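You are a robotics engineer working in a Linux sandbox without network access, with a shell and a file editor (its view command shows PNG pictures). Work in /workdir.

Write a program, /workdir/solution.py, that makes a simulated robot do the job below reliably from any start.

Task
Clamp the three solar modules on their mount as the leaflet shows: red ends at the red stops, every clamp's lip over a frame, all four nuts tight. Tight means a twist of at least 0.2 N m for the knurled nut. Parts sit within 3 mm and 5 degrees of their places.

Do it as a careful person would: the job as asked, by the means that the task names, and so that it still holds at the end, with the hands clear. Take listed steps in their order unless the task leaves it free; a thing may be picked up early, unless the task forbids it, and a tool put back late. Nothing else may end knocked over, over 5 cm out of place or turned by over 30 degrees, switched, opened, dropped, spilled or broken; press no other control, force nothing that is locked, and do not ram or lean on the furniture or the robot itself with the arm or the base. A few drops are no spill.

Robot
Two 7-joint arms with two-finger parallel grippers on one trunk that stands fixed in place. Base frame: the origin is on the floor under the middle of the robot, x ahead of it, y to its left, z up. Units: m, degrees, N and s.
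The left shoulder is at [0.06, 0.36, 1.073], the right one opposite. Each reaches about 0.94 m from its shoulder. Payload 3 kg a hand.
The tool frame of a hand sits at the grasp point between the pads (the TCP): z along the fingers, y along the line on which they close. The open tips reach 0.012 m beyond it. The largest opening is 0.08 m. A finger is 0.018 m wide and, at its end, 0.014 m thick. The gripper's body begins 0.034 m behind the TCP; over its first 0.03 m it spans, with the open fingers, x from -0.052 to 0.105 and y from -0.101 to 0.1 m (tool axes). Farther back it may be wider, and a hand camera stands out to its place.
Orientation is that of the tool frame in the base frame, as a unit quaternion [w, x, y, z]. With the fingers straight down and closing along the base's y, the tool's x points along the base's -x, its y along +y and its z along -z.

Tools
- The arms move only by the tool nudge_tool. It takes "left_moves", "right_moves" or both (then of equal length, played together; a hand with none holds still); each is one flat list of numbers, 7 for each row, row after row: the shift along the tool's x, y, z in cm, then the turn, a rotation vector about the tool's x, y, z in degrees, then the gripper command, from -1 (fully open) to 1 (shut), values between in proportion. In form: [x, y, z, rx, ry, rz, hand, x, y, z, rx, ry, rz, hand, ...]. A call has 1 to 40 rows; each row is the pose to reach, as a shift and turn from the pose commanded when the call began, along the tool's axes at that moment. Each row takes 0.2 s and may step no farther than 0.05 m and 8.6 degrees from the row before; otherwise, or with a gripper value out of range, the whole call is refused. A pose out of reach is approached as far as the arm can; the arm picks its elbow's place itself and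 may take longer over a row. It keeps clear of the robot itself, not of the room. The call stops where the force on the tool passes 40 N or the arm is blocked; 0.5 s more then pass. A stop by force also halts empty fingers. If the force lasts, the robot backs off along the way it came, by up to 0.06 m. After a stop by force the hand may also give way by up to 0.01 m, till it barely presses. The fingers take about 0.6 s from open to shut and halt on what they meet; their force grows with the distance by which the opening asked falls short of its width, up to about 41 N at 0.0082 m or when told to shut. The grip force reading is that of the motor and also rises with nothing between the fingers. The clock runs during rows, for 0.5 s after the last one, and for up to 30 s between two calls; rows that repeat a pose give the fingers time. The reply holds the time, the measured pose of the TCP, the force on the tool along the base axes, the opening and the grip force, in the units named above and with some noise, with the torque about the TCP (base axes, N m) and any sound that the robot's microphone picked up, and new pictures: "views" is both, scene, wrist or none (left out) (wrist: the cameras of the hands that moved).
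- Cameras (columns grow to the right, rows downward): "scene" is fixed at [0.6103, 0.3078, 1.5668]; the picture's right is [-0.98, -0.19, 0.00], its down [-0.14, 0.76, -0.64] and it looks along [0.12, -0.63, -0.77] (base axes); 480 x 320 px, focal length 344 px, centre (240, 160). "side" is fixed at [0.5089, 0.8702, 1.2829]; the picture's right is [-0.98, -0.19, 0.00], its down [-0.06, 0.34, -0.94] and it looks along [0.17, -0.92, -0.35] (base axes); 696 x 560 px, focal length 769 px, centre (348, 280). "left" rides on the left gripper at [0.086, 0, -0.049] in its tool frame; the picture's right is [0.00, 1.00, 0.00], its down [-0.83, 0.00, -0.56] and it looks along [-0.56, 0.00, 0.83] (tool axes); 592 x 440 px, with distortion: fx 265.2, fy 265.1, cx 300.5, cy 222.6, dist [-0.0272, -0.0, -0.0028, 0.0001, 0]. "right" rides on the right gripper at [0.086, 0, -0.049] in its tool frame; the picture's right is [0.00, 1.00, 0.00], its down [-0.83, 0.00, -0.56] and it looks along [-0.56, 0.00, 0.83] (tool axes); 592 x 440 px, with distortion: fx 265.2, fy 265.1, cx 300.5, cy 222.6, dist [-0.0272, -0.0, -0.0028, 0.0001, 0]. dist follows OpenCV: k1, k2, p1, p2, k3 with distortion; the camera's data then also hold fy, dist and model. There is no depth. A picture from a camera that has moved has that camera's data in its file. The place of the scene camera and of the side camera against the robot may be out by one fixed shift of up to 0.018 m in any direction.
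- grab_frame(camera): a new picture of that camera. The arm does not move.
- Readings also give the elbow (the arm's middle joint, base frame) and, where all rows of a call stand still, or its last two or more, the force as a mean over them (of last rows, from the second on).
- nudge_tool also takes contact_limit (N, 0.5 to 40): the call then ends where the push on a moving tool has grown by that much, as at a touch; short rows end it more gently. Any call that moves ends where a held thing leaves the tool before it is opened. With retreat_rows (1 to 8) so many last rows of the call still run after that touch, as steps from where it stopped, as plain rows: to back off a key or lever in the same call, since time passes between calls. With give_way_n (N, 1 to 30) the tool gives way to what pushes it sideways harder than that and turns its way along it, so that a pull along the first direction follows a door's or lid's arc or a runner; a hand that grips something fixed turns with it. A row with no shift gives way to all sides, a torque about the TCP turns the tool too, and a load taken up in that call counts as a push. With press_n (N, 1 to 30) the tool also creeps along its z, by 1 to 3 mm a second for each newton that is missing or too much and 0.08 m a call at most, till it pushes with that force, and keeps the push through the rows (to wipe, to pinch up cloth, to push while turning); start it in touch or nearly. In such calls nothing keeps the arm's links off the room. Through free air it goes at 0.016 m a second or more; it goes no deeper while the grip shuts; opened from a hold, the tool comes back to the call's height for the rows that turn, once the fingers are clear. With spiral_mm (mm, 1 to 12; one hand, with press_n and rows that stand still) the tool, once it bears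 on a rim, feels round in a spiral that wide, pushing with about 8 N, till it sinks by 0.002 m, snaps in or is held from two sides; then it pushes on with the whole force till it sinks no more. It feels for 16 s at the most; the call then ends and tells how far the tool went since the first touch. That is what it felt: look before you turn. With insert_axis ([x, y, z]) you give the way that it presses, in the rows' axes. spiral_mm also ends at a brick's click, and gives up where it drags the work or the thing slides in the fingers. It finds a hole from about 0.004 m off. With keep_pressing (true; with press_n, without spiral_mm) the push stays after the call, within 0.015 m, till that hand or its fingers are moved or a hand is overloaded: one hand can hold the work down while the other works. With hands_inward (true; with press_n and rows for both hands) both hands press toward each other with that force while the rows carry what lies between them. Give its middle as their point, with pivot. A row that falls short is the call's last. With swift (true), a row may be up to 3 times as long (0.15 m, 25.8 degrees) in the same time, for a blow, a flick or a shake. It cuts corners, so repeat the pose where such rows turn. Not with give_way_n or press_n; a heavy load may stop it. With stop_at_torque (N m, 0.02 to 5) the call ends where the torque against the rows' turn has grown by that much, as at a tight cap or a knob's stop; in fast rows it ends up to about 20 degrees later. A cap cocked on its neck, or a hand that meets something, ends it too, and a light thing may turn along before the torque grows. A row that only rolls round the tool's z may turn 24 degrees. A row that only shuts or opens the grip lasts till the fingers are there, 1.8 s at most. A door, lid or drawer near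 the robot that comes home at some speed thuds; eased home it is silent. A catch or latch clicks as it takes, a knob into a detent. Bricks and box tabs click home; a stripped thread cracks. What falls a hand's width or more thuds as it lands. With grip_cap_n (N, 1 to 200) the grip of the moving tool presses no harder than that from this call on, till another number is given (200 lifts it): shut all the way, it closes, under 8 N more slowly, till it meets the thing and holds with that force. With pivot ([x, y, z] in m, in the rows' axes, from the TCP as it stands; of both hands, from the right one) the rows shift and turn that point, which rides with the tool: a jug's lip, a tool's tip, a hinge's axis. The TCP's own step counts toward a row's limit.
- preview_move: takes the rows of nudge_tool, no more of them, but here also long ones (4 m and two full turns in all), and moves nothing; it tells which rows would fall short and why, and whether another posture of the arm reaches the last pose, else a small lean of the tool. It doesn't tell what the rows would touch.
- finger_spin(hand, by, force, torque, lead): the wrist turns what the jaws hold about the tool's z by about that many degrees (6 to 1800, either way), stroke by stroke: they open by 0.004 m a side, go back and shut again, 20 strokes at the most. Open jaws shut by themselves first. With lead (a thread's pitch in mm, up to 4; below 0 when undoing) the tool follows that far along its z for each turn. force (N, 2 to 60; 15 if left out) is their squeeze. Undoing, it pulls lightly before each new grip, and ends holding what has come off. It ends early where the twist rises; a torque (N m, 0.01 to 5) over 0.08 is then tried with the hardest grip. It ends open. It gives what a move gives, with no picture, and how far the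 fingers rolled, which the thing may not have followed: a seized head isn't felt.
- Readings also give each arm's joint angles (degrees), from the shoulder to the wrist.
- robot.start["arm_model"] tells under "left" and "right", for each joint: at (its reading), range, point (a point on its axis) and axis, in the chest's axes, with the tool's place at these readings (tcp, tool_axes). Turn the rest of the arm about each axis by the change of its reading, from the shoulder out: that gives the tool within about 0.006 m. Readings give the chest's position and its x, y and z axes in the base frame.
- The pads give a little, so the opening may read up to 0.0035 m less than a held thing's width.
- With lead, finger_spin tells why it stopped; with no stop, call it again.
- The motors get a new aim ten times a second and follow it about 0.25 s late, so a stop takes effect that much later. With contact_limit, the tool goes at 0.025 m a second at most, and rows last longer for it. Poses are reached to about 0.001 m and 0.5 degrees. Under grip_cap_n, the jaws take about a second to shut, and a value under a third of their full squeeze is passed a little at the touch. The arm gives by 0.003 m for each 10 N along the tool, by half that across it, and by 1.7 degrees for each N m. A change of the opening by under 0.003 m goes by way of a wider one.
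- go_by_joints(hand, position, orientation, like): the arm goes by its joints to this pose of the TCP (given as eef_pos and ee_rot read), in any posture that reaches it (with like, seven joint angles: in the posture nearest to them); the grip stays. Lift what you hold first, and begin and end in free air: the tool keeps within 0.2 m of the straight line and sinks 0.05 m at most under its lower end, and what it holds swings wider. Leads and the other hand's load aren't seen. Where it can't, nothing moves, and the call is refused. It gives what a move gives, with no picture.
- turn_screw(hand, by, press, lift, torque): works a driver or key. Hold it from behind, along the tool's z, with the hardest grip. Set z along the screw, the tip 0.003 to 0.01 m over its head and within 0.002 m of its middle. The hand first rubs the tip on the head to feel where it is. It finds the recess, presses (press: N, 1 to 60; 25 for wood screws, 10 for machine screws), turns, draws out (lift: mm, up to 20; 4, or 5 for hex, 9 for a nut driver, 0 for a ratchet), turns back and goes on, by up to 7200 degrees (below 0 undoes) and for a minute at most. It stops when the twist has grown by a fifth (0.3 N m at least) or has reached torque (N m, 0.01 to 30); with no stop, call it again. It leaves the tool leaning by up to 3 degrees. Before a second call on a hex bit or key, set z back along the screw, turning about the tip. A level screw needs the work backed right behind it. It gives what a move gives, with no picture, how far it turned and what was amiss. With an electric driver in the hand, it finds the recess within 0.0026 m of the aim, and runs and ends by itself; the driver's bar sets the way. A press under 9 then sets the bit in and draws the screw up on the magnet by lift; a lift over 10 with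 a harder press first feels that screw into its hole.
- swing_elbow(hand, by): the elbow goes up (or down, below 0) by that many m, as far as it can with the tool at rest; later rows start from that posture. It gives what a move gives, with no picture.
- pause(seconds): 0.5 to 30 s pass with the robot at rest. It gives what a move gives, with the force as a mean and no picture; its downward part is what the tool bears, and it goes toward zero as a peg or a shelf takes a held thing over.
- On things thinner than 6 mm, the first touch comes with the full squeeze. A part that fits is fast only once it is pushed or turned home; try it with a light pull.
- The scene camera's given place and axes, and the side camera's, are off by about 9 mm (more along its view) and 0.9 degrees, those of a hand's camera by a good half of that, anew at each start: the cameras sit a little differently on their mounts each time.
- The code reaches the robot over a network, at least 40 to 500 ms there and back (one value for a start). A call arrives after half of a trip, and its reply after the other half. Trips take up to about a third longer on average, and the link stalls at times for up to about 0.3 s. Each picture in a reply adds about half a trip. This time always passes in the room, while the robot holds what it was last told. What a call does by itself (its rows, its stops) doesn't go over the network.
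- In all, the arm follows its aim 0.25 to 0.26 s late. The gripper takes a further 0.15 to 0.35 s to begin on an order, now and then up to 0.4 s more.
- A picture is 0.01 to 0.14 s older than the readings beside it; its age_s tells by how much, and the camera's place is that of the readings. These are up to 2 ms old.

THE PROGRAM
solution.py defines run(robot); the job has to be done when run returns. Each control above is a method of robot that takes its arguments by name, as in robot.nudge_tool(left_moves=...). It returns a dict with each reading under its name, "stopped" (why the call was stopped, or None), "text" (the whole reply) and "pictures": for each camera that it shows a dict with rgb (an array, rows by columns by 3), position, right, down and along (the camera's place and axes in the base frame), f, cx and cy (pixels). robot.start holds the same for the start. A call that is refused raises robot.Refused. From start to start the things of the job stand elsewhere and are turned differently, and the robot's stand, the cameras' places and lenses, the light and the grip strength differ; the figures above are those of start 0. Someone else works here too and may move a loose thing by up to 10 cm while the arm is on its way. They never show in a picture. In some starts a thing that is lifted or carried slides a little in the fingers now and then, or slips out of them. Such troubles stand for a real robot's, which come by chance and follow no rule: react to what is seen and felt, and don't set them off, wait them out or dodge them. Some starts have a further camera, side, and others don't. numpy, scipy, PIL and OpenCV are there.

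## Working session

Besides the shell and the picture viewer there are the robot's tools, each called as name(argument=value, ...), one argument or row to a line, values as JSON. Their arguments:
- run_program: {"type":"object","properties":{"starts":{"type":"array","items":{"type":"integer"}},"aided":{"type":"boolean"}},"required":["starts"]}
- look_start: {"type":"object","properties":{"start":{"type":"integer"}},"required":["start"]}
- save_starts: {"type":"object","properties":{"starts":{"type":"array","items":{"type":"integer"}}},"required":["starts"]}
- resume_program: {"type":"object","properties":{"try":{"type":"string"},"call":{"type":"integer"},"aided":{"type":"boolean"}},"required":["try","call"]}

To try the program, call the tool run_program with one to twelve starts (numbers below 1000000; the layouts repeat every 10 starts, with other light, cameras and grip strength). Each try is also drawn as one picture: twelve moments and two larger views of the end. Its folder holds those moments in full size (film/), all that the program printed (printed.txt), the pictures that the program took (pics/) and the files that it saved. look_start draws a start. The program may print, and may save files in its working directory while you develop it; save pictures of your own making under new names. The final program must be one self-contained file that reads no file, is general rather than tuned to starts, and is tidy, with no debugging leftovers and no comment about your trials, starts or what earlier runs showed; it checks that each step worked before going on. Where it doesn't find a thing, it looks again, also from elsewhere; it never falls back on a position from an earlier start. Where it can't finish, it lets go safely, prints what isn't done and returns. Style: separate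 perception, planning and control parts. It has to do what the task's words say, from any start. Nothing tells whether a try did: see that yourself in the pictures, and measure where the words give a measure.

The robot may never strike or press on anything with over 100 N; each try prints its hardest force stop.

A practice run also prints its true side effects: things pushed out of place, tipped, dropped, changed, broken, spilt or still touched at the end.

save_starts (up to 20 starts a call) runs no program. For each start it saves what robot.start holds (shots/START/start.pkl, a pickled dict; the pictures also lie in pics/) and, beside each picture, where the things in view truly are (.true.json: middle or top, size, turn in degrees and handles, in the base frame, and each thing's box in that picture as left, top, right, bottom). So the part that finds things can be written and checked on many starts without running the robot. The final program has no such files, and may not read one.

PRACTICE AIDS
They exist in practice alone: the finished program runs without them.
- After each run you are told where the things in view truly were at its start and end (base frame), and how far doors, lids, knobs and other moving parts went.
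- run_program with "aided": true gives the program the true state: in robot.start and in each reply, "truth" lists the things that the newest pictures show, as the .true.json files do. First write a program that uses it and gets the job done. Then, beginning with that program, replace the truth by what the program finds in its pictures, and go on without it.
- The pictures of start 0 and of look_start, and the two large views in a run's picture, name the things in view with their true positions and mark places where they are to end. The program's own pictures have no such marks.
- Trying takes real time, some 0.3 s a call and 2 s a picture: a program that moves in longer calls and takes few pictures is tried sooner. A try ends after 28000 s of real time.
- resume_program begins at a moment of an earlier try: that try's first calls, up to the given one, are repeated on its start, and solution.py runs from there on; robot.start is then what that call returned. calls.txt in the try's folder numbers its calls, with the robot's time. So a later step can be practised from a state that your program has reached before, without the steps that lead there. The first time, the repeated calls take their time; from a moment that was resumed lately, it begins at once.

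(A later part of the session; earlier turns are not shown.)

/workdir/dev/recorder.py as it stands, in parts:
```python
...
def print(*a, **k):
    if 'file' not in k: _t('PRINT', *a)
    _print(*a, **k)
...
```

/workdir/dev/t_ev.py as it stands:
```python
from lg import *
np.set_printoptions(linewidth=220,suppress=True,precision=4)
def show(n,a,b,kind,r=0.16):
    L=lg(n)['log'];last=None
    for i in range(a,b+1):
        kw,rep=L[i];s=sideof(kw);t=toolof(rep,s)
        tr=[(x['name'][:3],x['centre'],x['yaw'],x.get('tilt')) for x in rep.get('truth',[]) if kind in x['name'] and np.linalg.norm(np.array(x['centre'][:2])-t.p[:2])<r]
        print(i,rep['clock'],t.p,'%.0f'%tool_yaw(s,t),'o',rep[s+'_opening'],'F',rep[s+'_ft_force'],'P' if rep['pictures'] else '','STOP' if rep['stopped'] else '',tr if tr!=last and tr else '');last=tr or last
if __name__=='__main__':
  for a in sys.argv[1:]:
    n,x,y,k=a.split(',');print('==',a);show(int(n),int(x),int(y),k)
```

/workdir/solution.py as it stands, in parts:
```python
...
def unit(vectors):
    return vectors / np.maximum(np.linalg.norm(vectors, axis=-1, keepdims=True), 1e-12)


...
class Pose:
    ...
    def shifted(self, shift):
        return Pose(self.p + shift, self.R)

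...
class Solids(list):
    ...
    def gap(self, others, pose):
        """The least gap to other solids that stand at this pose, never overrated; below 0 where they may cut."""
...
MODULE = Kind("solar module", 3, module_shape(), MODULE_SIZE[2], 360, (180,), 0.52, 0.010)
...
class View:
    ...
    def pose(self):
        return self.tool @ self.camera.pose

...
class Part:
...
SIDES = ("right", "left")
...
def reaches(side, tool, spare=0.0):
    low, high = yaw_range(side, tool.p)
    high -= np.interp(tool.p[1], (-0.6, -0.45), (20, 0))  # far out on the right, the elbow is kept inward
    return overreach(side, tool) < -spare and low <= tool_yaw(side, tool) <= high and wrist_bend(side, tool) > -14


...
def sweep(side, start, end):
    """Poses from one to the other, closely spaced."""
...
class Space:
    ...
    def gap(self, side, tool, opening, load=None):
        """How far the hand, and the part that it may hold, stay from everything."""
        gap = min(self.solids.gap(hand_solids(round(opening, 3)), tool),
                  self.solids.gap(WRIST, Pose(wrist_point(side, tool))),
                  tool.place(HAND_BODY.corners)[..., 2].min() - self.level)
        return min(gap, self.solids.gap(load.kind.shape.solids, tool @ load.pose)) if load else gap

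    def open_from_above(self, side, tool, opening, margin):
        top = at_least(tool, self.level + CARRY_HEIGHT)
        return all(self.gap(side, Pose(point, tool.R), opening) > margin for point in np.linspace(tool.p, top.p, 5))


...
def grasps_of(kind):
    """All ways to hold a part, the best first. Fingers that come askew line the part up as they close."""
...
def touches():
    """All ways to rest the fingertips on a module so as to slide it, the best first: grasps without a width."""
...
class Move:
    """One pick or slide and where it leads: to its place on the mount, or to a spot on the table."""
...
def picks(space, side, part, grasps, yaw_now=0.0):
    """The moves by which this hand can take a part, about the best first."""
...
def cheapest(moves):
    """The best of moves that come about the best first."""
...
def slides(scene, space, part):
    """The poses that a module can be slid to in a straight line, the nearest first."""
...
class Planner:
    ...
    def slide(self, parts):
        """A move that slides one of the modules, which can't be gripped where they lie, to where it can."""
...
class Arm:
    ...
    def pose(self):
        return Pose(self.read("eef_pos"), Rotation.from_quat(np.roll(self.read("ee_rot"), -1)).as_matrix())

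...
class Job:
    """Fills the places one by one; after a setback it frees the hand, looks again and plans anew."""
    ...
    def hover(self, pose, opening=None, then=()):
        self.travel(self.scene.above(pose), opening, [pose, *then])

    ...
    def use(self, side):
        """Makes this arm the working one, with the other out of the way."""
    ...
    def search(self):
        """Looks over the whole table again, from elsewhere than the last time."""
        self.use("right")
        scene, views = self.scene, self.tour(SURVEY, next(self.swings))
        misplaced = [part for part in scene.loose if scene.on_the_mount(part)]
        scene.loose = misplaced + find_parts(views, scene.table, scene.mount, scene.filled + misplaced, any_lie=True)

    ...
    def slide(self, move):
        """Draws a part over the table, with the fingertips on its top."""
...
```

run_program(
  starts=[134,148,149,150,151,152,153,154,155,156,157,158],
  aided=true,
)

```text
start 134: the program ran to its end; ended at 887 s after 364 calls; force stops 0; side effects: none; picture: runs/029_start134/film.png
truly, at the start (base frame, m): solar module middle [0.837, 0.028, 0.747], turned -160.0 degrees; solar module middle [0.693, -0.477, 0.747], turned 83.0 degrees; solar module middle [0.779, -0.598, 0.747], turned -64.0 degrees; end clamp middle [0.674, -0.015, 0.749], turned -153.0 degrees; mid clamp middle [0.617, 0.048, 0.747], turned 159.0 degrees; mid clamp middle [0.652, -0.152, 0.747], turned 94.0 degrees; end clamp middle [0.676, -0.204, 0.749], turned 87.0 degrees; knurled nut middle [0.644, -0.369, 0.748], turned 162.0 degrees; knurled nut middle [0.605, -0.201, 0.748], turned 166.0 degrees; knurled nut middle [0.572, -0.285, 0.748], turned 161.0 degrees;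 knurled nut middle [0.577, -0.39, 0.748], turned 49.0 degrees
truly, at the end (base frame, m): solar module middle [0.791, -0.155, 0.777], turned -90.0 degrees; solar module middle [0.791, -0.229, 0.777], turned 90.0 degrees; solar module middle [0.791, -0.305, 0.777], turned -90.0 degrees; end clamp middle [0.789, -0.122, 0.779], turned -90.0 degrees; mid clamp middle [0.791, -0.267, 0.78], turned -90.0 degrees; mid clamp middle [0.79, -0.192, 0.78], turned 90.0 degrees; end clamp middle [0.79, -0.34, 0.779], turned 90.0 degrees; knurled nut middle [0.79, -0.193, 0.796], turned 30.0 degrees; knurled nut middle [0.79, -0.117, 0.796], turned 98.0 degrees; knurled nut middle [0.79, -0.343, 0.796], turned 48.0 degrees; knurled nut middle [0.79, -0.267, 0.796], turned 60.0 degrees
Done: all parts sit, all nuts are tight.
strokes 8!t!s! 8!t!s! 8!t!s! 8!t!s!

start 148: the program ran to its end; ended at 954 s after 374 calls; force stops 0; side effects: none; picture: runs/029_start148/film.png
truly, at the start (base frame, m): solar module middle [0.863, 0.066, 0.747], turned 35.0 degrees; solar module middle [0.776, -0.393, 0.747], turned -85.0 degrees; solar module middle [0.848, -0.48, 0.747], turned -87.0 degrees; end clamp middle [0.673, 0.13, 0.749], turned -65.0 degrees; mid clamp middle [0.683, 0.005, 0.747], turned 106.0 degrees; mid clamp middle [0.654, -0.111, 0.747], turned 100.0 degrees; end clamp middle [0.58, -0.154, 0.749], turned 156.0 degrees; knurled nut middle [0.645, -0.185, 0.748], turned 148.0 degrees; knurled nut middle [0.755, -0.2, 0.748], turned -135.0 degrees; knurled nut middle [0.684, -0.267, 0.748], turned -118.0 degrees; knurled nut middle [0.632, -0.26, 0.748], turned -4.0 degrees
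truly, at the end (base frame, m): solar module middle [0.79, -0.104, 0.777], turned -90.0 degrees; solar module middle [0.791, -0.255, 0.777], turned -90.0 degrees; solar module middle [0.791, -0.18, 0.777], turned 90.0 degrees; end clamp middle [0.791, -0.07, 0.779], turned -90.0 degrees; mid clamp middle [0.789, -0.218, 0.78], turned -89.0 degrees; mid clamp middle [0.789, -0.143, 0.78], turned 91.0 degrees; end clamp middle [0.79, -0.288, 0.779], turned 90.0 degrees; knurled nut middle [0.79, -0.292, 0.796], turned 108.0 degrees; knurled nut middle [0.79, -0.217, 0.796], turned -168.0 degrees; knurled nut middle [0.79, -0.068, 0.796], turned -141.0 degrees; knurled nut middle [0.79, -0.143, 0.796], turned -96.0 degrees
Done: all parts sit, all nuts are tight.
strokes 8!t!s! 8!t!s! 8!t!s! 8!t!s!

start 149: the program ran to its end; ended at 1032 s after 396 calls; force stops 0; side effects: none; picture: runs/029_start149/film.png
truly, at the start (base frame, m): solar module middle [0.832, 0.049, 0.747], turned -96.0 degrees; solar module middle [0.802, -0.462, 0.747], turned -71.0 degrees; solar module middle [0.655, -0.596, 0.747], turned 158.0 degrees; end clamp middle [0.6, 0.077, 0.749], turned -152.0 degrees; mid clamp middle [0.67, -0.04, 0.747], turned 17.0 degrees; mid clamp middle [0.868, -0.032, 0.747], turned -13.0 degrees; end clamp middle [0.653, -0.106, 0.749], turned 80.0 degrees; knurled nut middle [0.646, -0.176, 0.748], turned 126.0 degrees; knurled nut middle [0.619, -0.265, 0.748], turned 56.0 degrees; knurled nut middle [0.669, -0.418, 0.748], turned -92.0 degrees; knurled nut middle [0.552, -0.358, 0.748], turned -93.0 degrees
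truly, at the end (base frame, m): solar module middle [0.789, -0.23, 0.777], turned 90.0 degrees; solar module middle [0.789, -0.304, 0.777], turned -90.0 degrees; solar module middle [0.791, -0.155, 0.777], turned -90.0 degrees; end clamp middle [0.791, -0.121, 0.779], turned -90.0 degrees; mid clamp middle [0.791, -0.193, 0.78], turned 90.0 degrees; mid clamp middle [0.789, -0.267, 0.78], turned 91.0 degrees; end clamp middle [0.79, -0.338, 0.779], turned 90.0 degrees; knurled nut middle [0.79, -0.118, 0.796], turned -27.0 degrees; knurled nut middle [0.79, -0.343, 0.796], turned -15.0 degrees; knurled nut middle [0.79, -0.193, 0.796], turned 130.0 degrees; knurled nut middle [0.79, -0.267, 0.796], turned -83.0 degrees
Setback: the fingers did not close on the solar module.
Done: all parts sit, all nuts are tight.
strokes 8!t!s! 8!t!s! 8!t!s! 8!t!s!

start 150: the program ran to its end; ended at 845 s after 353 calls; force stops 0; side effects: none; picture: runs/029_start150/film.png
truly, at the start (base frame, m): solar module middle [0.726, 0.013, 0.747], turned 99.0 degrees; solar module middle [0.845, -0.468, 0.747], turned -91.0 degrees; solar module middle [0.724, -0.609, 0.747], turned -108.0 degrees; end clamp middle [0.557, -0.025, 0.749], turned 45.0 degrees; mid clamp middle [0.577, -0.217, 0.747], turned -155.0 degrees; mid clamp middle [0.667, -0.156, 0.747], turned -158.0 degrees; end clamp middle [0.636, -0.306, 0.749], turned 123.0 degrees; knurled nut middle [0.641, -0.22, 0.748], turned 105.0 degrees; knurled nut middle [0.664, -0.444, 0.748], turned 22.0 degrees; knurled nut middle [0.754, -0.301, 0.748], turned 36.0 degrees; knurled nut middle [0.556, -0.475, 0.748], turned -130.0 degrees
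truly, at the end (base frame, m): solar module middle [0.789, -0.305, 0.777], turned -90.0 degrees; solar module middle [0.79, -0.23, 0.777], turned 90.0 degrees; solar module middle [0.79, -0.155, 0.777], turned -90.0 degrees; end clamp middle [0.791, -0.339, 0.779], turned 90.0 degrees; mid clamp middle [0.789, -0.193, 0.78], turned -89.0 degrees; mid clamp middle [0.791, -0.267, 0.78], turned -89.0 degrees; end clamp middle [0.791, -0.121, 0.779], turned -90.0 degrees; knurled nut middle [0.79, -0.118, 0.796], turned -59.0 degrees; knurled nut middle [0.79, -0.193, 0.796], turned -134.0 degrees; knurled nut middle [0.79, -0.343, 0.796], turned -48.0 degrees; knurled nut middle [0.79, -0.267, 0.796], turned -123.0 degrees
Done: all parts sit, all nuts are tight.
strokes 8!t!s! 8!t!s! 8!t!s! 8!t!s!

start 151: the program ran to its end; ended at 1099 s after 404 calls; force stops 0; side effects: none; picture: runs/029_start151/film.png
truly, at the start (base frame, m): solar module middle [0.818, -0.027, 0.747], turned 83.0 degrees; solar module middle [0.712, -0.447, 0.747], turned -91.0 degrees; solar module middle [0.75, -0.585, 0.747], turned -29.0 degrees; end clamp middle [0.866, 0.063, 0.749], turned 44.0 degrees; mid clamp middle [0.639, -0.12, 0.747], turned 79.0 degrees; mid clamp middle [0.561, -0.015, 0.747], turned -179.0 degrees; end clamp middle [0.561, -0.284, 0.749], turned -124.0 degrees; knurled nut middle [0.674, -0.248, 0.748], turned -12.0 degrees; knurled nut middle [0.625, -0.325, 0.748], turned 16.0 degrees; knurled nut middle [0.608, -0.439, 0.748], turned 51.0 degrees; knurled nut middle [0.577, -0.509, 0.748], turned 42.0 degrees
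truly, at the end (base frame, m): solar module middle [0.789, -0.155, 0.777], turned -90.0 degrees; solar module middle [0.791, -0.231, 0.777], turned 90.0 degrees; solar module middle [0.791, -0.305, 0.777], turned -90.0 degrees; end clamp middle [0.791, -0.122, 0.779], turned -90.0 degrees; mid clamp middle [0.791, -0.193, 0.78], turned 89.0 degrees; mid clamp middle [0.79, -0.268, 0.78], turned -92.0 degrees; end clamp middle [0.79, -0.339, 0.779], turned 90.0 degrees; knurled nut middle [0.79, -0.117, 0.796], turned -27.0 degrees; knurled nut middle [0.79, -0.343, 0.796], turned -73.0 degrees; knurled nut middle [0.79, -0.193, 0.796], turned -98.0 degrees; knurled nut middle [0.79, -0.267, 0.796], turned 46.0 degrees
Done: all parts sit, all nuts are tight.
strokes 8!t!ssst! 8!t!ssst! 8!t!ssst! 8!t!ssst!

start 152: the program ran to its end; ended at 868 s after 356 calls; force stops 0; side effects: none; picture: runs/029_start152/film.png
truly, at the start (base frame, m): solar module middle [0.687, 0.008, 0.747], turned -97.0 degrees; solar module middle [0.795, -0.429, 0.747], turned 105.0 degrees; solar module middle [0.75, -0.579, 0.747], turned -18.0 degrees; end clamp middle [0.567, 0.08, 0.749], turned 135.0 degrees; mid clamp middle [0.609, -0.08, 0.747], turned -45.0 degrees; mid clamp middle [0.602, -0.203, 0.747], turned -19.0 degrees; end clamp middle [0.691, -0.214, 0.749], turned 2.0 degrees; knurled nut middle [0.696, -0.271, 0.748], turned -2.0 degrees; knurled nut middle [0.625, -0.295, 0.748], turned -111.0 degrees; knurled nut middle [0.612, -0.379, 0.748], turned 51.0 degrees; knurled nut middle [0.671, -0.464, 0.748], turned -131.0 degrees
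truly, at the end (base frame, m): solar module middle [0.791, -0.231, 0.777], turned 90.0 degrees; solar module middle [0.791, -0.155, 0.777], turned -90.0 degrees; solar module middle [0.79, -0.305, 0.777], turned -90.0 degrees; end clamp middle [0.791, -0.12, 0.779], turned -89.0 degrees; mid clamp middle [0.79, -0.268, 0.78], turned 91.0 degrees; mid clamp middle [0.791, -0.193, 0.78], turned -87.0 degrees; end clamp middle [0.79, -0.339, 0.779], turned 90.0 degrees; knurled nut middle [0.79, -0.118, 0.796], turned -11.0 degrees; knurled nut middle [0.79, -0.343, 0.796], turned -178.0 degrees; knurled nut middle [0.79, -0.267, 0.796], turned 56.0 degrees; knurled nut middle [0.79, -0.193, 0.796], turned 108.0 degrees
Setback: the fingers met something on their way to the solar module.
Done: all parts sit, all nuts are tight.
strokes 8!t!s! 8!t!s! 8!t!s! 8!t!s!

start 153: the program ran to its end; ended at 951 s after 374 calls; force stops 0; side effects: none; picture: runs/029_start153/film.png
truly, at the start (base frame, m): solar module middle [0.804, 0.063, 0.747], turned 128.0 degrees; solar module middle [0.828, -0.416, 0.747], turned -65.0 degrees; solar module middle [0.742, -0.538, 0.747], turned -88.0 degrees; end clamp middle [0.623, -0.009, 0.749], turned -154.0 degrees; mid clamp middle [0.599, -0.098, 0.747], turned 115.0 degrees; mid clamp middle [0.685, -0.082, 0.747], turned -73.0 degrees; end clamp middle [0.625, -0.195, 0.749], turned 71.0 degrees; knurled nut middle [0.758, -0.214, 0.748], turned 103.0 degrees; knurled nut middle [0.613, -0.317, 0.748], turned -120.0 degrees; knurled nut middle [0.643, -0.373, 0.748], turned 123.0 degrees; knurled nut middle [0.584, -0.369, 0.748], turned -171.0 degrees
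truly, at the end (base frame, m): solar module middle [0.789, -0.105, 0.777], turned -90.0 degrees; solar module middle [0.79, -0.18, 0.777], turned 90.0 degrees; solar module middle [0.79, -0.255, 0.777], turned -90.0 degrees; end clamp middle [0.79, -0.071, 0.779], turned -90.0 degrees; mid clamp middle [0.79, -0.217, 0.78], turned -89.0 degrees; mid clamp middle [0.79, -0.143, 0.78], turned 91.0 degrees; end clamp middle [0.79, -0.288, 0.779], turned 90.0 degrees; knurled nut middle [0.79, -0.067, 0.796], turned 53.0 degrees; knurled nut middle [0.79, -0.217, 0.796], turned -108.0 degrees; knurled nut middle [0.79, -0.293, 0.796], turned 0.0 degrees; knurled nut middle [0.79, -0.143, 0.796], turned 53.0 degrees
Done: all parts sit, all nuts are tight.
strokes 8!t!s! 8!t!s! 8!t!s! 8!t!s!

start 154: the program ran to its end; ended at 947 s after 361 calls; force stops 0; side effects: none; picture: runs/029_start154/film.png
truly, at the start (base frame, m): solar module middle [0.837, 0.028, 0.747], turned -160.0 degrees; solar module middle [0.693, -0.477, 0.747], turned 83.0 degrees; solar module middle [0.779, -0.598, 0.747], turned -64.0 degrees; end clamp middle [0.674, -0.015, 0.749], turned -153.0 degrees; mid clamp middle [0.617, 0.048, 0.747], turned 159.0 degrees; mid clamp middle [0.652, -0.152, 0.747], turned 94.0 degrees; end clamp middle [0.676, -0.204, 0.749], turned 87.0 degrees; knurled nut middle [0.644, -0.369, 0.748], turned 162.0 degrees; knurled nut middle [0.605, -0.201, 0.748], turned 166.0 degrees; knurled nut middle [0.572, -0.285, 0.748], turned 161.0 degrees; knurled nut middle [0.577, -0.39, 0.748], turned 49.0 degrees
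truly, at the end (base frame, m): solar module middle [0.789, -0.156, 0.777], turned -90.0 degrees; solar module middle [0.79, -0.231, 0.777], turned 90.0 degrees; solar module middle [0.789, -0.305, 0.777], turned -90.0 degrees; end clamp middle [0.79, -0.121, 0.779], turned -90.0 degrees; mid clamp middle [0.79, -0.268, 0.78], turned -88.0 degrees; mid clamp middle [0.791, -0.193, 0.78], turned 91.0 degrees; end clamp middle [0.79, -0.34, 0.779], turned 90.0 degrees; knurled nut middle [0.79, -0.117, 0.796], turned 62.0 degrees; knurled nut middle [0.79, -0.267, 0.796], turned 171.0 degrees; knurled nut middle [0.79, -0.193, 0.796], turned 20.0 degrees; knurled nut middle [0.79, -0.342, 0.796], turned -79.0 degrees
Done: all parts sit, all nuts are tight.
strokes 8!t!s! 8!t!s! 8!t!s! 8!t!s!

start 155: the program ran to its end; ended at 1132 s after 460 calls; force stops 0; side effects: none; picture: runs/029_start155/film.png
truly, at the start (base frame, m): solar module middle [0.847, 0.043, 0.747], turned -106.0 degrees; solar module middle [0.795, -0.431, 0.747], turned -106.0 degrees; solar module middle [0.744, -0.568, 0.747], turned 158.0 degrees; end clamp middle [0.624, 0.09, 0.749], turned 140.0 degrees; mid clamp middle [0.587, 0.004, 0.747], turned 146.0 degrees; mid clamp middle [0.691, -0.203, 0.747], turned 18.0 degrees; end clamp middle [0.694, -0.285, 0.749], turned -173.0 degrees; knurled nut middle [0.55, -0.226, 0.748], turned -37.0 degrees; knurled nut middle [0.551, -0.297, 0.748], turned 161.0 degrees; knurled nut middle [0.623, -0.407, 0.748], turned -87.0 degrees; knurled nut middle [0.549, -0.374, 0.748], turned -160.0 degrees
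truly, at the end (base frame, m): solar module middle [0.791, -0.156, 0.777], turned -90.0 degrees; solar module middle [0.79, -0.305, 0.777], turned -90.0 degrees; solar module middle [0.79, -0.23, 0.777], turned 90.0 degrees; end clamp middle [0.79, -0.121, 0.779], turned -90.0 degrees; mid clamp middle [0.789, -0.267, 0.78], turned -90.0 degrees; mid clamp middle [0.79, -0.193, 0.78], turned 90.0 degrees; end clamp middle [0.79, -0.339, 0.779], turned 90.0 degrees; knurled nut middle [0.79, -0.117, 0.796], turned -80.0 degrees; knurled nut middle [0.79, -0.267, 0.796], turned 167.0 degrees; knurled nut middle [0.79, -0.193, 0.796], turned -116.0 degrees; knurled nut middle [0.79, -0.343, 0.796], turned 78.0 degrees
Setback: the solar module slipped out of the fingers.
Setback: the knurled nut slipped out of the fingers.
Done: all parts sit, all nuts are tight.
strokes 8!t!s! 8!t!s! 8!t!s! 8!t!s!

start 156: the program ran to its end; ended at 1029 s after 392 calls; force stops 0; side effects: none; picture: runs/029_start156/film.png
truly, at the start (base frame, m): solar module middle [0.826, 0.043, 0.747], turned 116.0 degrees; solar module middle [0.906, -0.463, 0.747], turned -90.0 degrees; solar module middle [0.731, -0.551, 0.747], turned 111.0 degrees; end clamp middle [0.563, 0.06, 0.749], turned 54.0 degrees; mid clamp middle [0.601, -0.103, 0.747], turned 30.0 degrees; mid clamp middle [0.59, -0.027, 0.747], turned -157.0 degrees; end clamp middle [0.557, -0.195, 0.749], turned 77.0 degrees; knurled nut middle [0.756, -0.145, 0.748], turned 91.0 degrees; knurled nut middle [0.751, -0.319, 0.748], turned 85.0 degrees; knurled nut middle [0.611, -0.336, 0.748], turned -164.0 degrees; knurled nut middle [0.668, -0.449, 0.748], turned 67.0 degrees
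truly, at the end (base frame, m): solar module middle [0.791, -0.231, 0.777], turned 90.0 degrees; solar module middle [0.79, -0.305, 0.777], turned -90.0 degrees; solar module middle [0.791, -0.154, 0.777], turned -90.0 degrees; end clamp middle [0.79, -0.121, 0.779], turned -90.0 degrees; mid clamp middle [0.791, -0.192, 0.78], turned 91.0 degrees; mid clamp middle [0.789, -0.268, 0.78], turned -89.0 degrees; end clamp middle [0.791, -0.338, 0.779], turned 90.0 degrees; knurled nut middle [0.79, -0.343, 0.796], turned -77.0 degrees; knurled nut middle [0.79, -0.118, 0.796], turned 40.0 degrees; knurled nut middle [0.79, -0.193, 0.796], turned 79.0 degrees; knurled nut middle [0.79, -0.267, 0.796], turned 73.0 degrees
Setback: the fingers met something on their way to the solar module.
Done: all parts sit, all nuts are tight.
strokes 8!t!s! 8!t!s! 8!t!s! 8!t!s!

start 157: the program ran to its end; ended at 937 s after 333 calls; force stops 0; side effects: none; picture: runs/029_start157/film.png
truly, at the start (base frame, m): solar module middle [0.751, 0.014, 0.747], turned -133.0 degrees; solar module middle [0.703, -0.443, 0.747], turned -88.0 degrees; solar module middle [0.688, -0.588, 0.747], turned -140.0 degrees; end clamp middle [0.631, -0.041, 0.749], turned -40.0 degrees; mid clamp middle [0.545, -0.073, 0.747], turned 5.0 degrees; mid clamp middle [0.654, -0.157, 0.747], turned -83.0 degrees; end clamp middle [0.644, -0.226, 0.749], turned 41.0 degrees; knurled nut middle [0.573, -0.253, 0.748], turned 58.0 degrees; knurled nut middle [0.614, -0.35, 0.748], turned -73.0 degrees; knurled nut middle [0.632, -0.283, 0.748], turned 93.0 degrees; knurled nut middle [0.593, -0.427, 0.748], turned -171.0 degrees
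truly, at the end (base frame, m): solar module middle [0.791, -0.304, 0.777], turned -90.0 degrees; solar module middle [0.791, -0.23, 0.777], turned 90.0 degrees; solar module middle [0.789, -0.155, 0.777], turned -90.0 degrees; end clamp middle [0.79, -0.122, 0.779], turned -90.0 degrees; mid clamp middle [0.789, -0.267, 0.78], turned 91.0 degrees; mid clamp middle [0.789, -0.193, 0.78], turned -89.0 degrees; end clamp middle [0.791, -0.339, 0.779], turned 90.0 degrees; knurled nut middle [0.79, -0.343, 0.796], turned -54.0 degrees; knurled nut middle [0.79, -0.193, 0.796], turned 168.0 degrees; knurled nut middle [0.79, -0.117, 0.796], turned 42.0 degrees; knurled nut middle [0.79, -0.267, 0.796], turned -162.0 degrees
Done: all parts sit, all nuts are tight.
strokes 9!t!s! 8!t!s! 9!t!s! 8!t!s!

start 158: the program ran to its end; ended at 966 s after 373 calls; force stops 0; side effects: none; picture: runs/029_start158/film.png
truly, at the start (base frame, m): solar module middle [0.863, 0.066, 0.747], turned 35.0 degrees; solar module middle [0.776, -0.393, 0.747], turned -85.0 degrees; solar module middle [0.848, -0.48, 0.747], turned -87.0 degrees; end clamp middle [0.673, 0.13, 0.749], turned -65.0 degrees; mid clamp middle [0.683, 0.005, 0.747], turned 106.0 degrees; mid clamp middle [0.654, -0.111, 0.747], turned 100.0 degrees; end clamp middle [0.58, -0.154, 0.749], turned 156.0 degrees; knurled nut middle [0.645, -0.185, 0.748], turned 148.0 degrees; knurled nut middle [0.755, -0.2, 0.748], turned -135.0 degrees; knurled nut middle [0.684, -0.267, 0.748], turned -118.0 degrees; knurled nut middle [0.632, -0.26, 0.748], turned -4.0 degrees
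truly, at the end (base frame, m): solar module middle [0.791, -0.105, 0.777], turned -90.0 degrees; solar module middle [0.79, -0.255, 0.777], turned -90.0 degrees; solar module middle [0.79, -0.181, 0.777], turned 90.0 degrees; end clamp middle [0.79, -0.071, 0.779], turned -90.0 degrees; mid clamp middle [0.79, -0.218, 0.78], turned -89.0 degrees; mid clamp middle [0.789, -0.142, 0.78], turned 90.0 degrees; end clamp middle [0.79, -0.289, 0.779], turned 90.0 degrees; knurled nut middle [0.79, -0.293, 0.796], turned 103.0 degrees; knurled nut middle [0.79, -0.217, 0.796], turned -95.0 degrees; knurled nut middle [0.79, -0.067, 0.796], turned -135.0 degrees; knurled nut middle [0.79, -0.143, 0.796], turned -94.0 degrees
Done: all parts sit, all nuts are tight.
strokes 8!t!s! 8!t!s! 8!t!s! 8!t!s!
```

```bash
cd /workdir && for d in runs/029_*; do echo -n "${d: -3} "; grep -m1 "pick width" $d/trace.txt | awk '{printf "%s  ", $7}'; done; echo; grep " stroke " runs/029_start151/trace.txt | head -6; cd dev; python t_moved.py 029 | head -8; cat > x_slide2.py <<'E'

# test bed: push modules into blind spots, then mount the modules by the normal loop
_know = Job.get_to_know_the_workplace
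def _know2(self):
    _know(self)
    scene = self.scene
    scene.places = scene.places
    for part in [p for p in scene.loose if p.kind is MODULE]:
        space = scene.space(without=part)
        def blind(spot): return not any(True for side in SIDES for m in picks(space, side, Part(MODULE, spot), grasps_of(MODULE)))
        found = None
        spots = [s for s in slides(scene, space, part) if space.solids.gap(MODULE.shape.solids, s) > 0.012 and (s.p - part.pose.p) @ unit(part.pose.p - [0.6, -0.23, 0.75]) > 0.02]
        for spot in spots:
            if not blind(spot) or not blind(spot.shifted(-0.006 * unit(spot.p - part.pose.p))): continue
            for side in SIDES:
                m = cheapest(picks(space, side, Part(MODULE, spot), touches()))
                if m and m.cost - m.grasp.cost < 10 and all(reaches(side, t) and space.gap(side, t, m.opening) > 0.004 for t in sweep(side, part.pose @ m.grasp.tool, m.tool)) and space.open_from_above(side, part.pose @ m.grasp.tool, m.opening, 0.003):
                    found = Move(side, part, m.grasp, m.opening, m.cost, spot); break
            if found: break
        if found:
            self.use(found.side); self.hover(found.tool, found.opening); print("PUSH:", end=" "); self.slide(found)
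    self.search()
Job.get_to_know_the_workplace = _know2
Job.next_place = lambda self: next((p for p in self.scene.places[:3] if not p.done), None)
Job.what_is_not_done = lambda self: ["(test bed)"] + [p.name for p in self.scene.places[:3] if not p.done]
E
cd .. && cat src/[a-z]_*.py dev/x_slide2.py dev/recorder.py > solution.py && python -m py_compile solution.py
```

```text
134 27.8  148 24.1  149 33.5  150 41.9  151 24.1  152 42.9  153 37.2  154 44.2  155 33.9  156 42.2  157 25.8  158 29.3  
 228  543.9 stroke 0.10 True yaw 57 Mz 0.04 grip 7.2 
 231  551.5 stroke 0.22 True yaw 50 Mz -0.1 grip 24.3 
 234  564.3 stroke 0.30 False yaw -98 Mz 0.04 grip 24.1 
 236  576.5 stroke 0.30 False yaw -98 Mz 0.11 grip 24.1 
 238  588.8 stroke 0.30 False yaw -98 Mz 0.09 grip 23.9 
 240  593.5 stroke 0.22 True yaw 90 Mz 0.05 grip 24.1 
149 30 solar module [0.832 0.049] -> [0.904 0.03 ] 0.074 -96.0
149 81 solar module [0.832 0.049] -> [0.771 0.029] 0.064 -66.0
150 81 solar module [ 0.724 -0.609] -> [ 0.731 -0.554] 0.055 -108.0
152 29 solar module [0.687 0.008] -> [ 0.638 -0.028] 0.061 -98.0
156 55 solar module [ 0.731 -0.551] -> [ 0.752 -0.607] 0.06 104.0
solar module [ 0.66 -0.61] [0.91 0.07]
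[(0.82, -0.03), (0.83, -0.42), (0.83, 0.04), (0.83, 0.05), (0.84, -0.47), (0.84, 0.03), (0.85, -0.48), (0.85, 0.04), (0.86, 0.07), (0.91, -0.46)]
mid clamp [ 0.55 -0.22] [0.87 0.05]
```

run_program(
  starts=[100,104,105,106,108,103],
  aided=true,
)

```text
start 100: the program ran to its end; ended at 300 s after 118 calls; force stops 0; side effects: none; picture: runs/030_start100/film.png
truly, at the start (base frame, m): solar module middle [0.726, 0.013, 0.747], turned 99.0 degrees; solar module middle [0.845, -0.468, 0.747], turned -91.0 degrees; solar module middle [0.724, -0.609, 0.747], turned -108.0 degrees; end clamp middle [0.557, -0.025, 0.749], turned 45.0 degrees; mid clamp middle [0.577, -0.217, 0.747], turned -155.0 degrees; mid clamp middle [0.667, -0.156, 0.747], turned -158.0 degrees; end clamp middle [0.636, -0.306, 0.749], turned 123.0 degrees; knurled nut middle [0.641, -0.22, 0.748], turned 105.0 degrees; knurled nut middle [0.664, -0.444, 0.748], turned 22.0 degrees; knurled nut middle [0.754, -0.301, 0.748], turned 36.0 degrees; knurled nut middle [0.556, -0.475, 0.748], turned -130.0 degrees
truly, at the end (base frame, m): solar module middle [0.79, -0.305, 0.777], turned -90.0 degrees; solar module middle [0.79, -0.231, 0.777], turned 90.0 degrees; solar module middle [0.79, -0.155, 0.777], turned -90.0 degrees; end clamp middle [0.557, -0.025, 0.749], turned 45.0 degrees; mid clamp middle [0.577, -0.217, 0.747], turned -155.0 degrees; mid clamp middle [0.667, -0.156, 0.747], turned -158.0 degrees; end clamp middle [0.636, -0.306, 0.749], turned 123.0 degrees; knurled nut middle [0.641, -0.22, 0.748], turned 105.0 degrees; knurled nut middle [0.664, -0.444, 0.748], turned 22.0 degrees; knurled nut middle [0.65, -0.374, 0.748], turned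 36.0 degrees; knurled nut middle [0.556, -0.475, 0.748], turned -130.0 degrees
Not done: (test bed).
strokes

start 104: the program ran to its end; ended at 304 s after 124 calls; force stops 0; side effects: none; picture: runs/030_start104/film.png
truly, at the start (base frame, m): solar module middle [0.837, 0.028, 0.747], turned -160.0 degrees; solar module middle [0.693, -0.477, 0.747], turned 83.0 degrees; solar module middle [0.779, -0.598, 0.747], turned -64.0 degrees; end clamp middle [0.674, -0.015, 0.749], turned -153.0 degrees; mid clamp middle [0.617, 0.048, 0.747], turned 159.0 degrees; mid clamp middle [0.652, -0.152, 0.747], turned 94.0 degrees; end clamp middle [0.676, -0.204, 0.749], turned 87.0 degrees; knurled nut middle [0.644, -0.369, 0.748], turned 162.0 degrees; knurled nut middle [0.605, -0.201, 0.748], turned 166.0 degrees; knurled nut middle [0.572, -0.285, 0.748], turned 161.0 degrees; knurled nut middle [0.577, -0.39, 0.748], turned 49.0 degrees
truly, at the end (base frame, m): solar module middle [0.79, -0.304, 0.777], turned -90.0 degrees; solar module middle [0.79, -0.231, 0.777], turned 90.0 degrees; solar module middle [0.79, -0.155, 0.777], turned -89.0 degrees; end clamp middle [0.674, -0.015, 0.749], turned -153.0 degrees; mid clamp middle [0.617, 0.048, 0.747], turned 159.0 degrees; mid clamp middle [0.652, -0.152, 0.747], turned 94.0 degrees; end clamp middle [0.676, -0.204, 0.749], turned 87.0 degrees; knurled nut middle [0.644, -0.369, 0.748], turned 162.0 degrees; knurled nut middle [0.605, -0.201, 0.748], turned 166.0 degrees; knurled nut middle [0.572, -0.285, 0.748], turned 161.0 degrees; knurled nut middle [0.577, -0.39, 0.748], turned 49.0 degrees
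PUSH: slid right solar module0 [0.7786, -0.6282, 0.7539] yaw 25.7 tilt 0.0 -> tool yaw -74 lean 0 skew 0 off 0 open 22 cost 1 RELAY [0.7786, -0.6282, 0.7539] yaw 25.7 tilt 0.0
slid right solar module0 [0.7936, -0.5994, 0.754] yaw 26.9 tilt 0.0 -> tool yaw -73 lean 0 skew 0 off 0 open 22 cost 0 RELAY [0.7936, -0.5994, 0.754] yaw 26.9 tilt 0.0
Not done: (test bed).
strokes

start 105: the program ran to its end; ended at 384 s after 157 calls; force stops 0; side effects: none; picture: runs/030_start105/film.png
truly, at the start (base frame, m): solar module middle [0.847, 0.043, 0.747], turned -106.0 degrees; solar module middle [0.795, -0.431, 0.747], turned -106.0 degrees; solar module middle [0.744, -0.568, 0.747], turned 158.0 degrees; end clamp middle [0.624, 0.09, 0.749], turned 140.0 degrees; mid clamp middle [0.587, 0.004, 0.747], turned 146.0 degrees; mid clamp middle [0.691, -0.203, 0.747], turned 18.0 degrees; end clamp middle [0.694, -0.285, 0.749], turned -173.0 degrees; knurled nut middle [0.55, -0.226, 0.748], turned -37.0 degrees; knurled nut middle [0.551, -0.297, 0.748], turned 161.0 degrees; knurled nut middle [0.623, -0.407, 0.748], turned -87.0 degrees; knurled nut middle [0.549, -0.374, 0.748], turned -160.0 degrees
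truly, at the end (base frame, m): solar module middle [0.789, -0.154, 0.777], turned -90.0 degrees; solar module middle [0.789, -0.229, 0.777], turned 90.0 degrees; solar module middle [0.79, -0.305, 0.777], turned -90.0 degrees; end clamp middle [0.624, 0.09, 0.749], turned 140.0 degrees; mid clamp middle [0.587, 0.004, 0.747], turned 146.0 degrees; mid clamp middle [0.691, -0.203, 0.747], turned 18.0 degrees; end clamp middle [0.694, -0.285, 0.749], turned -173.0 degrees; knurled nut middle [0.55, -0.226, 0.748], turned -37.0 degrees; knurled nut middle [0.551, -0.297, 0.748], turned 161.0 degrees; knurled nut middle [0.623, -0.407, 0.748], turned -87.0 degrees; knurled nut middle [0.549, -0.374, 0.748], turned -160.0 degrees
PUSH: slid right solar module0 [0.8456, -0.6103, 0.7543] yaw -112.5 tilt 0.0 -> tool yaw -12 lean 14 skew 0 off -30 open 22 cost 18 RELAY [0.8456, -0.6103, 0.7543] yaw -112.5 tilt 0.0
PUSH: slid left solar module0 [0.8752, 0.055, 0.7539] yaw -16.5 tilt 0.0 -> tool yaw 43 lean 28 skew 0 off -50 open 22 cost 33 RELAY [0.8752, 0.055, 0.7539] yaw -16.5 tilt 0.0
slid right solar module0 [0.8312, -0.5816, 0.7544] yaw -115.0 tilt 0.0 -> tool yaw 5 lean 14 skew 0 off -30 open 22 cost 17 RELAY [0.8312, -0.5816, 0.7544] yaw -115.0 tilt 0.0
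slid left solar module0 [0.8199, 0.0306, 0.754] yaw -16.7 tilt 0.0 -> tool yaw 43 lean 28 skew 0 off -50 open 22 cost 32 RELAY [0.8199, 0.0306, 0.754] yaw -16.7 tilt 0.0
Not done: (test bed).
strokes

start 106: the program ran to its end; ended at 63 s after 26 calls; force stops 0; side effects: none; picture: runs/030_start106/film.png
truly, at the start (base frame, m): solar module middle [0.826, 0.043, 0.747], turned 116.0 degrees; solar module middle [0.906, -0.463, 0.747], turned -90.0 degrees; solar module middle [0.731, -0.551, 0.747], turned 111.0 degrees; end clamp middle [0.563, 0.06, 0.749], turned 54.0 degrees; mid clamp middle [0.601, -0.103, 0.747], turned 30.0 degrees; mid clamp middle [0.59, -0.027, 0.747], turned -157.0 degrees; end clamp middle [0.557, -0.195, 0.749], turned 77.0 degrees; knurled nut middle [0.756, -0.145, 0.748], turned 91.0 degrees; knurled nut middle [0.751, -0.319, 0.748], turned 85.0 degrees; knurled nut middle [0.611, -0.336, 0.748], turned -164.0 degrees; knurled nut middle [0.668, -0.449, 0.748], turned 67.0 degrees
truly, at the end (base frame, m): solar module middle [0.826, 0.043, 0.747], turned 116.0 degrees; solar module middle [0.906, -0.463, 0.747], turned -90.0 degrees; solar module middle [0.722, -0.489, 0.747], turned 114.0 degrees; end clamp middle [0.563, 0.06, 0.749], turned 54.0 degrees; mid clamp middle [0.601, -0.103, 0.747], turned 30.0 degrees; mid clamp middle [0.59, -0.027, 0.747], turned -157.0 degrees; end clamp middle [0.557, -0.195, 0.749], turned 77.0 degrees; knurled nut middle [0.756, -0.145, 0.748], turned 91.0 degrees; knurled nut middle [0.751, -0.319, 0.748], turned 85.0 degrees; knurled nut middle [0.611, -0.336, 0.748], turned -164.0 degrees; knurled nut middle [0.668, -0.449, 0.748], turned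 67.0 degrees
PUSH: The work was broken off: the fingertips did not come to rest on the solar module.
Not done: (test bed); solar module 2; solar module 1; solar module 3.
strokes

start 108: the program ran to its end; ended at 515 s after 193 calls; force stops 0; side effects: none; picture: runs/030_start108/film.png
truly, at the start (base frame, m): solar module middle [0.863, 0.066, 0.747], turned 35.0 degrees; solar module middle [0.776, -0.393, 0.747], turned -85.0 degrees; solar module middle [0.848, -0.48, 0.747], turned -87.0 degrees; end clamp middle [0.673, 0.13, 0.749], turned -65.0 degrees; mid clamp middle [0.683, 0.005, 0.747], turned 106.0 degrees; mid clamp middle [0.654, -0.111, 0.747], turned 100.0 degrees; end clamp middle [0.58, -0.154, 0.749], turned 156.0 degrees; knurled nut middle [0.645, -0.185, 0.748], turned 148.0 degrees; knurled nut middle [0.755, -0.2, 0.748], turned -135.0 degrees; knurled nut middle [0.684, -0.267, 0.748], turned -118.0 degrees; knurled nut middle [0.632, -0.26, 0.748], turned -4.0 degrees
truly, at the end (base frame, m): solar module middle [0.791, -0.104, 0.777], turned -90.0 degrees; solar module middle [0.79, -0.18, 0.777], turned 90.0 degrees; solar module middle [0.79, -0.256, 0.777], turned -90.0 degrees; end clamp middle [0.673, 0.13, 0.749], turned -65.0 degrees; mid clamp middle [0.683, 0.005, 0.747], turned 106.0 degrees; mid clamp middle [0.654, -0.111, 0.747], turned 100.0 degrees; end clamp middle [0.58, -0.154, 0.749], turned 156.0 degrees; knurled nut middle [0.645, -0.185, 0.748], turned 148.0 degrees; knurled nut middle [0.65, -0.324, 0.748], turned -138.0 degrees; knurled nut middle [0.684, -0.267, 0.748], turned -118.0 degrees; knurled nut middle [0.632, -0.26, 0.748], turned -4.0 degrees
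PUSH: slid right solar module0 [0.8128, -0.5632, 0.7542] yaw 3.4 tilt 0.0 -> tool yaw -77 lean 0 skew 0 off 0 open 22 cost 2 RELAY [0.8128, -0.5632, 0.7542] yaw 3.4 tilt 0.0
PUSH: slid left solar module0 [0.8911, 0.0772, 0.7532] yaw 125.1 tilt 0.0 -> tool yaw -175 lean 42 skew 0 off 0 open 22 cost 29 RELAY [0.8911, 0.0772, 0.7532] yaw 125.1 tilt 0.0
slid right solar module0 [0.8268, -0.5344, 0.7535] yaw 3.3 tilt 0.0 -> tool yaw -77 lean 0 skew 0 off 0 open 22 cost 0 RELAY [0.8268, -0.5344, 0.7535] yaw 3.3 tilt 0.0
slid left solar module0 [0.8534, 0.0604, 0.7537] yaw 125.7 tilt 0.0 -> tool yaw -174 lean 42 skew 0 off 0 open 22 cost 25 RELAY [0.8534, 0.0604, 0.7537] yaw 125.7 tilt 0.0
Setback: the fingers met something on their way to the solar module.
Not done: (test bed).
strokes

start 103: the program ran to its end; ended at 316 s after 133 calls; force stops 0; side effects: none; picture: runs/030_start103/film.png
truly, at the start (base frame, m): solar module middle [0.804, 0.063, 0.747], turned 128.0 degrees; solar module middle [0.828, -0.416, 0.747], turned -65.0 degrees; solar module middle [0.742, -0.538, 0.747], turned -88.0 degrees; end clamp middle [0.623, -0.009, 0.749], turned -154.0 degrees; mid clamp middle [0.599, -0.098, 0.747], turned 115.0 degrees; mid clamp middle [0.685, -0.082, 0.747], turned -73.0 degrees; end clamp middle [0.625, -0.195, 0.749], turned 71.0 degrees; knurled nut middle [0.758, -0.214, 0.748], turned 103.0 degrees; knurled nut middle [0.613, -0.317, 0.748], turned -120.0 degrees; knurled nut middle [0.643, -0.373, 0.748], turned 123.0 degrees; knurled nut middle [0.584, -0.369, 0.748], turned -171.0 degrees
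truly, at the end (base frame, m): solar module middle [0.789, -0.255, 0.777], turned -90.0 degrees; solar module middle [0.79, -0.181, 0.777], turned 90.0 degrees; solar module middle [0.79, -0.105, 0.777], turned -90.0 degrees; end clamp middle [0.623, -0.009, 0.749], turned -154.0 degrees; mid clamp middle [0.599, -0.098, 0.747], turned 115.0 degrees; mid clamp middle [0.685, -0.082, 0.747], turned -73.0 degrees; end clamp middle [0.625, -0.195, 0.749], turned 71.0 degrees; knurled nut middle [0.649, -0.264, 0.748], turned 104.0 degrees; knurled nut middle [0.613, -0.317, 0.748], turned -120.0 degrees; knurled nut middle [0.643, -0.373, 0.748], turned 123.0 degrees; knurled nut middle [0.584, -0.369, 0.748], turned -171.0 degrees
PUSH: slid right solar module0 [0.7298, -0.566, 0.7534] yaw 1.8 tilt 0.0 -> tool yaw -78 lean 0 skew 0 off 0 open 22 cost 2 RELAY [0.7298, -0.566, 0.7534] yaw 1.8 tilt 0.0
slid right solar module0 [0.742, -0.5382, 0.7535] yaw 3.3 tilt 0.0 -> tool yaw -77 lean 0 skew 0 off 0 open 22 cost 0 RELAY [0.742, -0.5382, 0.7535] yaw 3.3 tilt 0.0
Not done: (test bed).
strokes
```

```bash
cd /workdir && cp dev/final_028.py solution.py && grep -n -B7 -A3 "met something" runs/030_start108/trace.txt | cut -c1-260; cd dev; n=$(grep "met something" ../runs/030_start108/trace.txt | awk '{print $1}'); python t_ev.py 108,$((n-5)),$((n+1)),solar | cut -c1-200
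```

```text
58- 137  371.9 pick width 0.0560 force 31.9 held [-0.4, -0.4, -1.1] 
59- 141  380.9    nudge_tool {'contact_limit': 6} [0.6091, 0.063, 0.757] F [1.2, -0.6, -0.5] o 0.056 stopped in row 7 (left hand): the force on the tool changed by as much as was asked; the c []
60- 143  386.6 next_move solar module 3: right solar module0 [0.6099, 0.056, 0.7532] yaw 96.7 tilt 0.0 -> tool yaw 97 lean 0 skew 0 off -24 open 77 cost 2  
61- 146  396.5 found_again solar module [0.6099, 0.056, 0.7532] yaw 96.7 tilt 0.0 -> [0.6105, 0.0534, 0.7534] yaw 98.0 tilt 0.0 
62- 146  396.5 next_move solar module 3 (again): right solar module0 [0.6105, 0.0534, 0.7534] yaw 98.0 tilt 0.0 -> tool yaw 98 lean 0 skew 0 off 24 open 77 cost 0  
63- 148  400.6 next_move solar module 3 (again): right solar module0 [0.6105, 0.0531, 0.7533] yaw 98.0 tilt 0.0 -> tool yaw 98 lean 0 skew 0 off 24 open 77 cost 0  
64- 150  403.7    nudge_tool {'contact_limit': 6} [0.6085, 0.076, 0.766] F [0.0, -0.4, 1.2] o 0.0769 stopped in row 16 (right hand): the force on the tool changed by as much as was asked; the []
65: 150  407.5 PRINT Setback: the fingers met something on their way to the solar module.
66- 153  410.9    go_by_joints {'hand': 'right', 'like': [35.0, 43.0, 5.0, 90.0, -5.0, 47.0, -57.0]} [0.6081, 0.0753, 0.8345] F [-0.4, 0.5, -0.5] o 0.0799  []
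67- 171  449.2 find_parts sol0 [0.562, -0.009, 0.753] 98/0 0.93; end0 [0.583, -0.155, 0.757] 157/0 0.87; mid0 [0.654, -0.11, 0.754] 100/0 0.91; mid0 [0.683, 0.005, 0.754] 106/0 0.86; knu0 [0.684, -0.267, 0.757] 6/0 0.87; knu0 [0.645, -0.185, 0.756] -9/0 0.85; 
68- 171  449.2 next_move solar module 3: right solar module0 [0.5625, -0.0094, 0.7531] yaw 98.0 tilt 0.0 -> tool yaw 98 lean 0 skew 0 off -24 open 77 cost 2  
== 108,145,151,solar
145 396.5 [0.6144 0.0326 0.8349] 96 o 0.0769 F [0.2, 0.2, -0.1] P  [('sol', [0.611, 0.053, 0.747], 8.0, 0)]
146 399.7 [0.6082 0.0777 0.835 ] 98 o 0.0769 F [-0.1, 0.7, 0.0]   
147 400.6 [0.6083 0.0776 0.8351] 98 o 0.0769 F [0.3, -0.2, 0.1] P  
148 403.7 [0.6083 0.0776 0.8351] 98 o 0.0769 F [-0.6, 0.1, 0.9]   
149 407.5 [0.6085 0.076  0.766 ] 98 o 0.0769 F [0.0, -0.4, 1.2]  STOP [('sol', [0.563, -0.01, 0.747], 8.0, 0)]
150 408.8 [0.6077 0.0768 0.7663] 98 o 0.0799 F [0.2, 0.6, 0.1]   
151 410.9 [0.6068 0.0756 0.8343] 98 o 0.0799 F [0.4, -0.2, -0.4]   
```

```bash
cd /workdir && md5sum solution.py runs/028_start136/solution.py && grep -nE "open\(|pickle|truth|import " solution.py | grep -v "open_"
```

```text
67581a93e4ff6dd67fb3a94fc74d65e9  solution.py
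67581a93e4ff6dd67fb3a94fc74d65e9  runs/028_start136/solution.py
10:import copy
11:import itertools
12:from collections import Counter
13:from dataclasses import dataclass
14:from functools import cache, cached_property
16:import cv2
17:import numpy as np
18:from scipy.spatial import ConvexHull
19:from scipy.spatial.transform import Rotation
```

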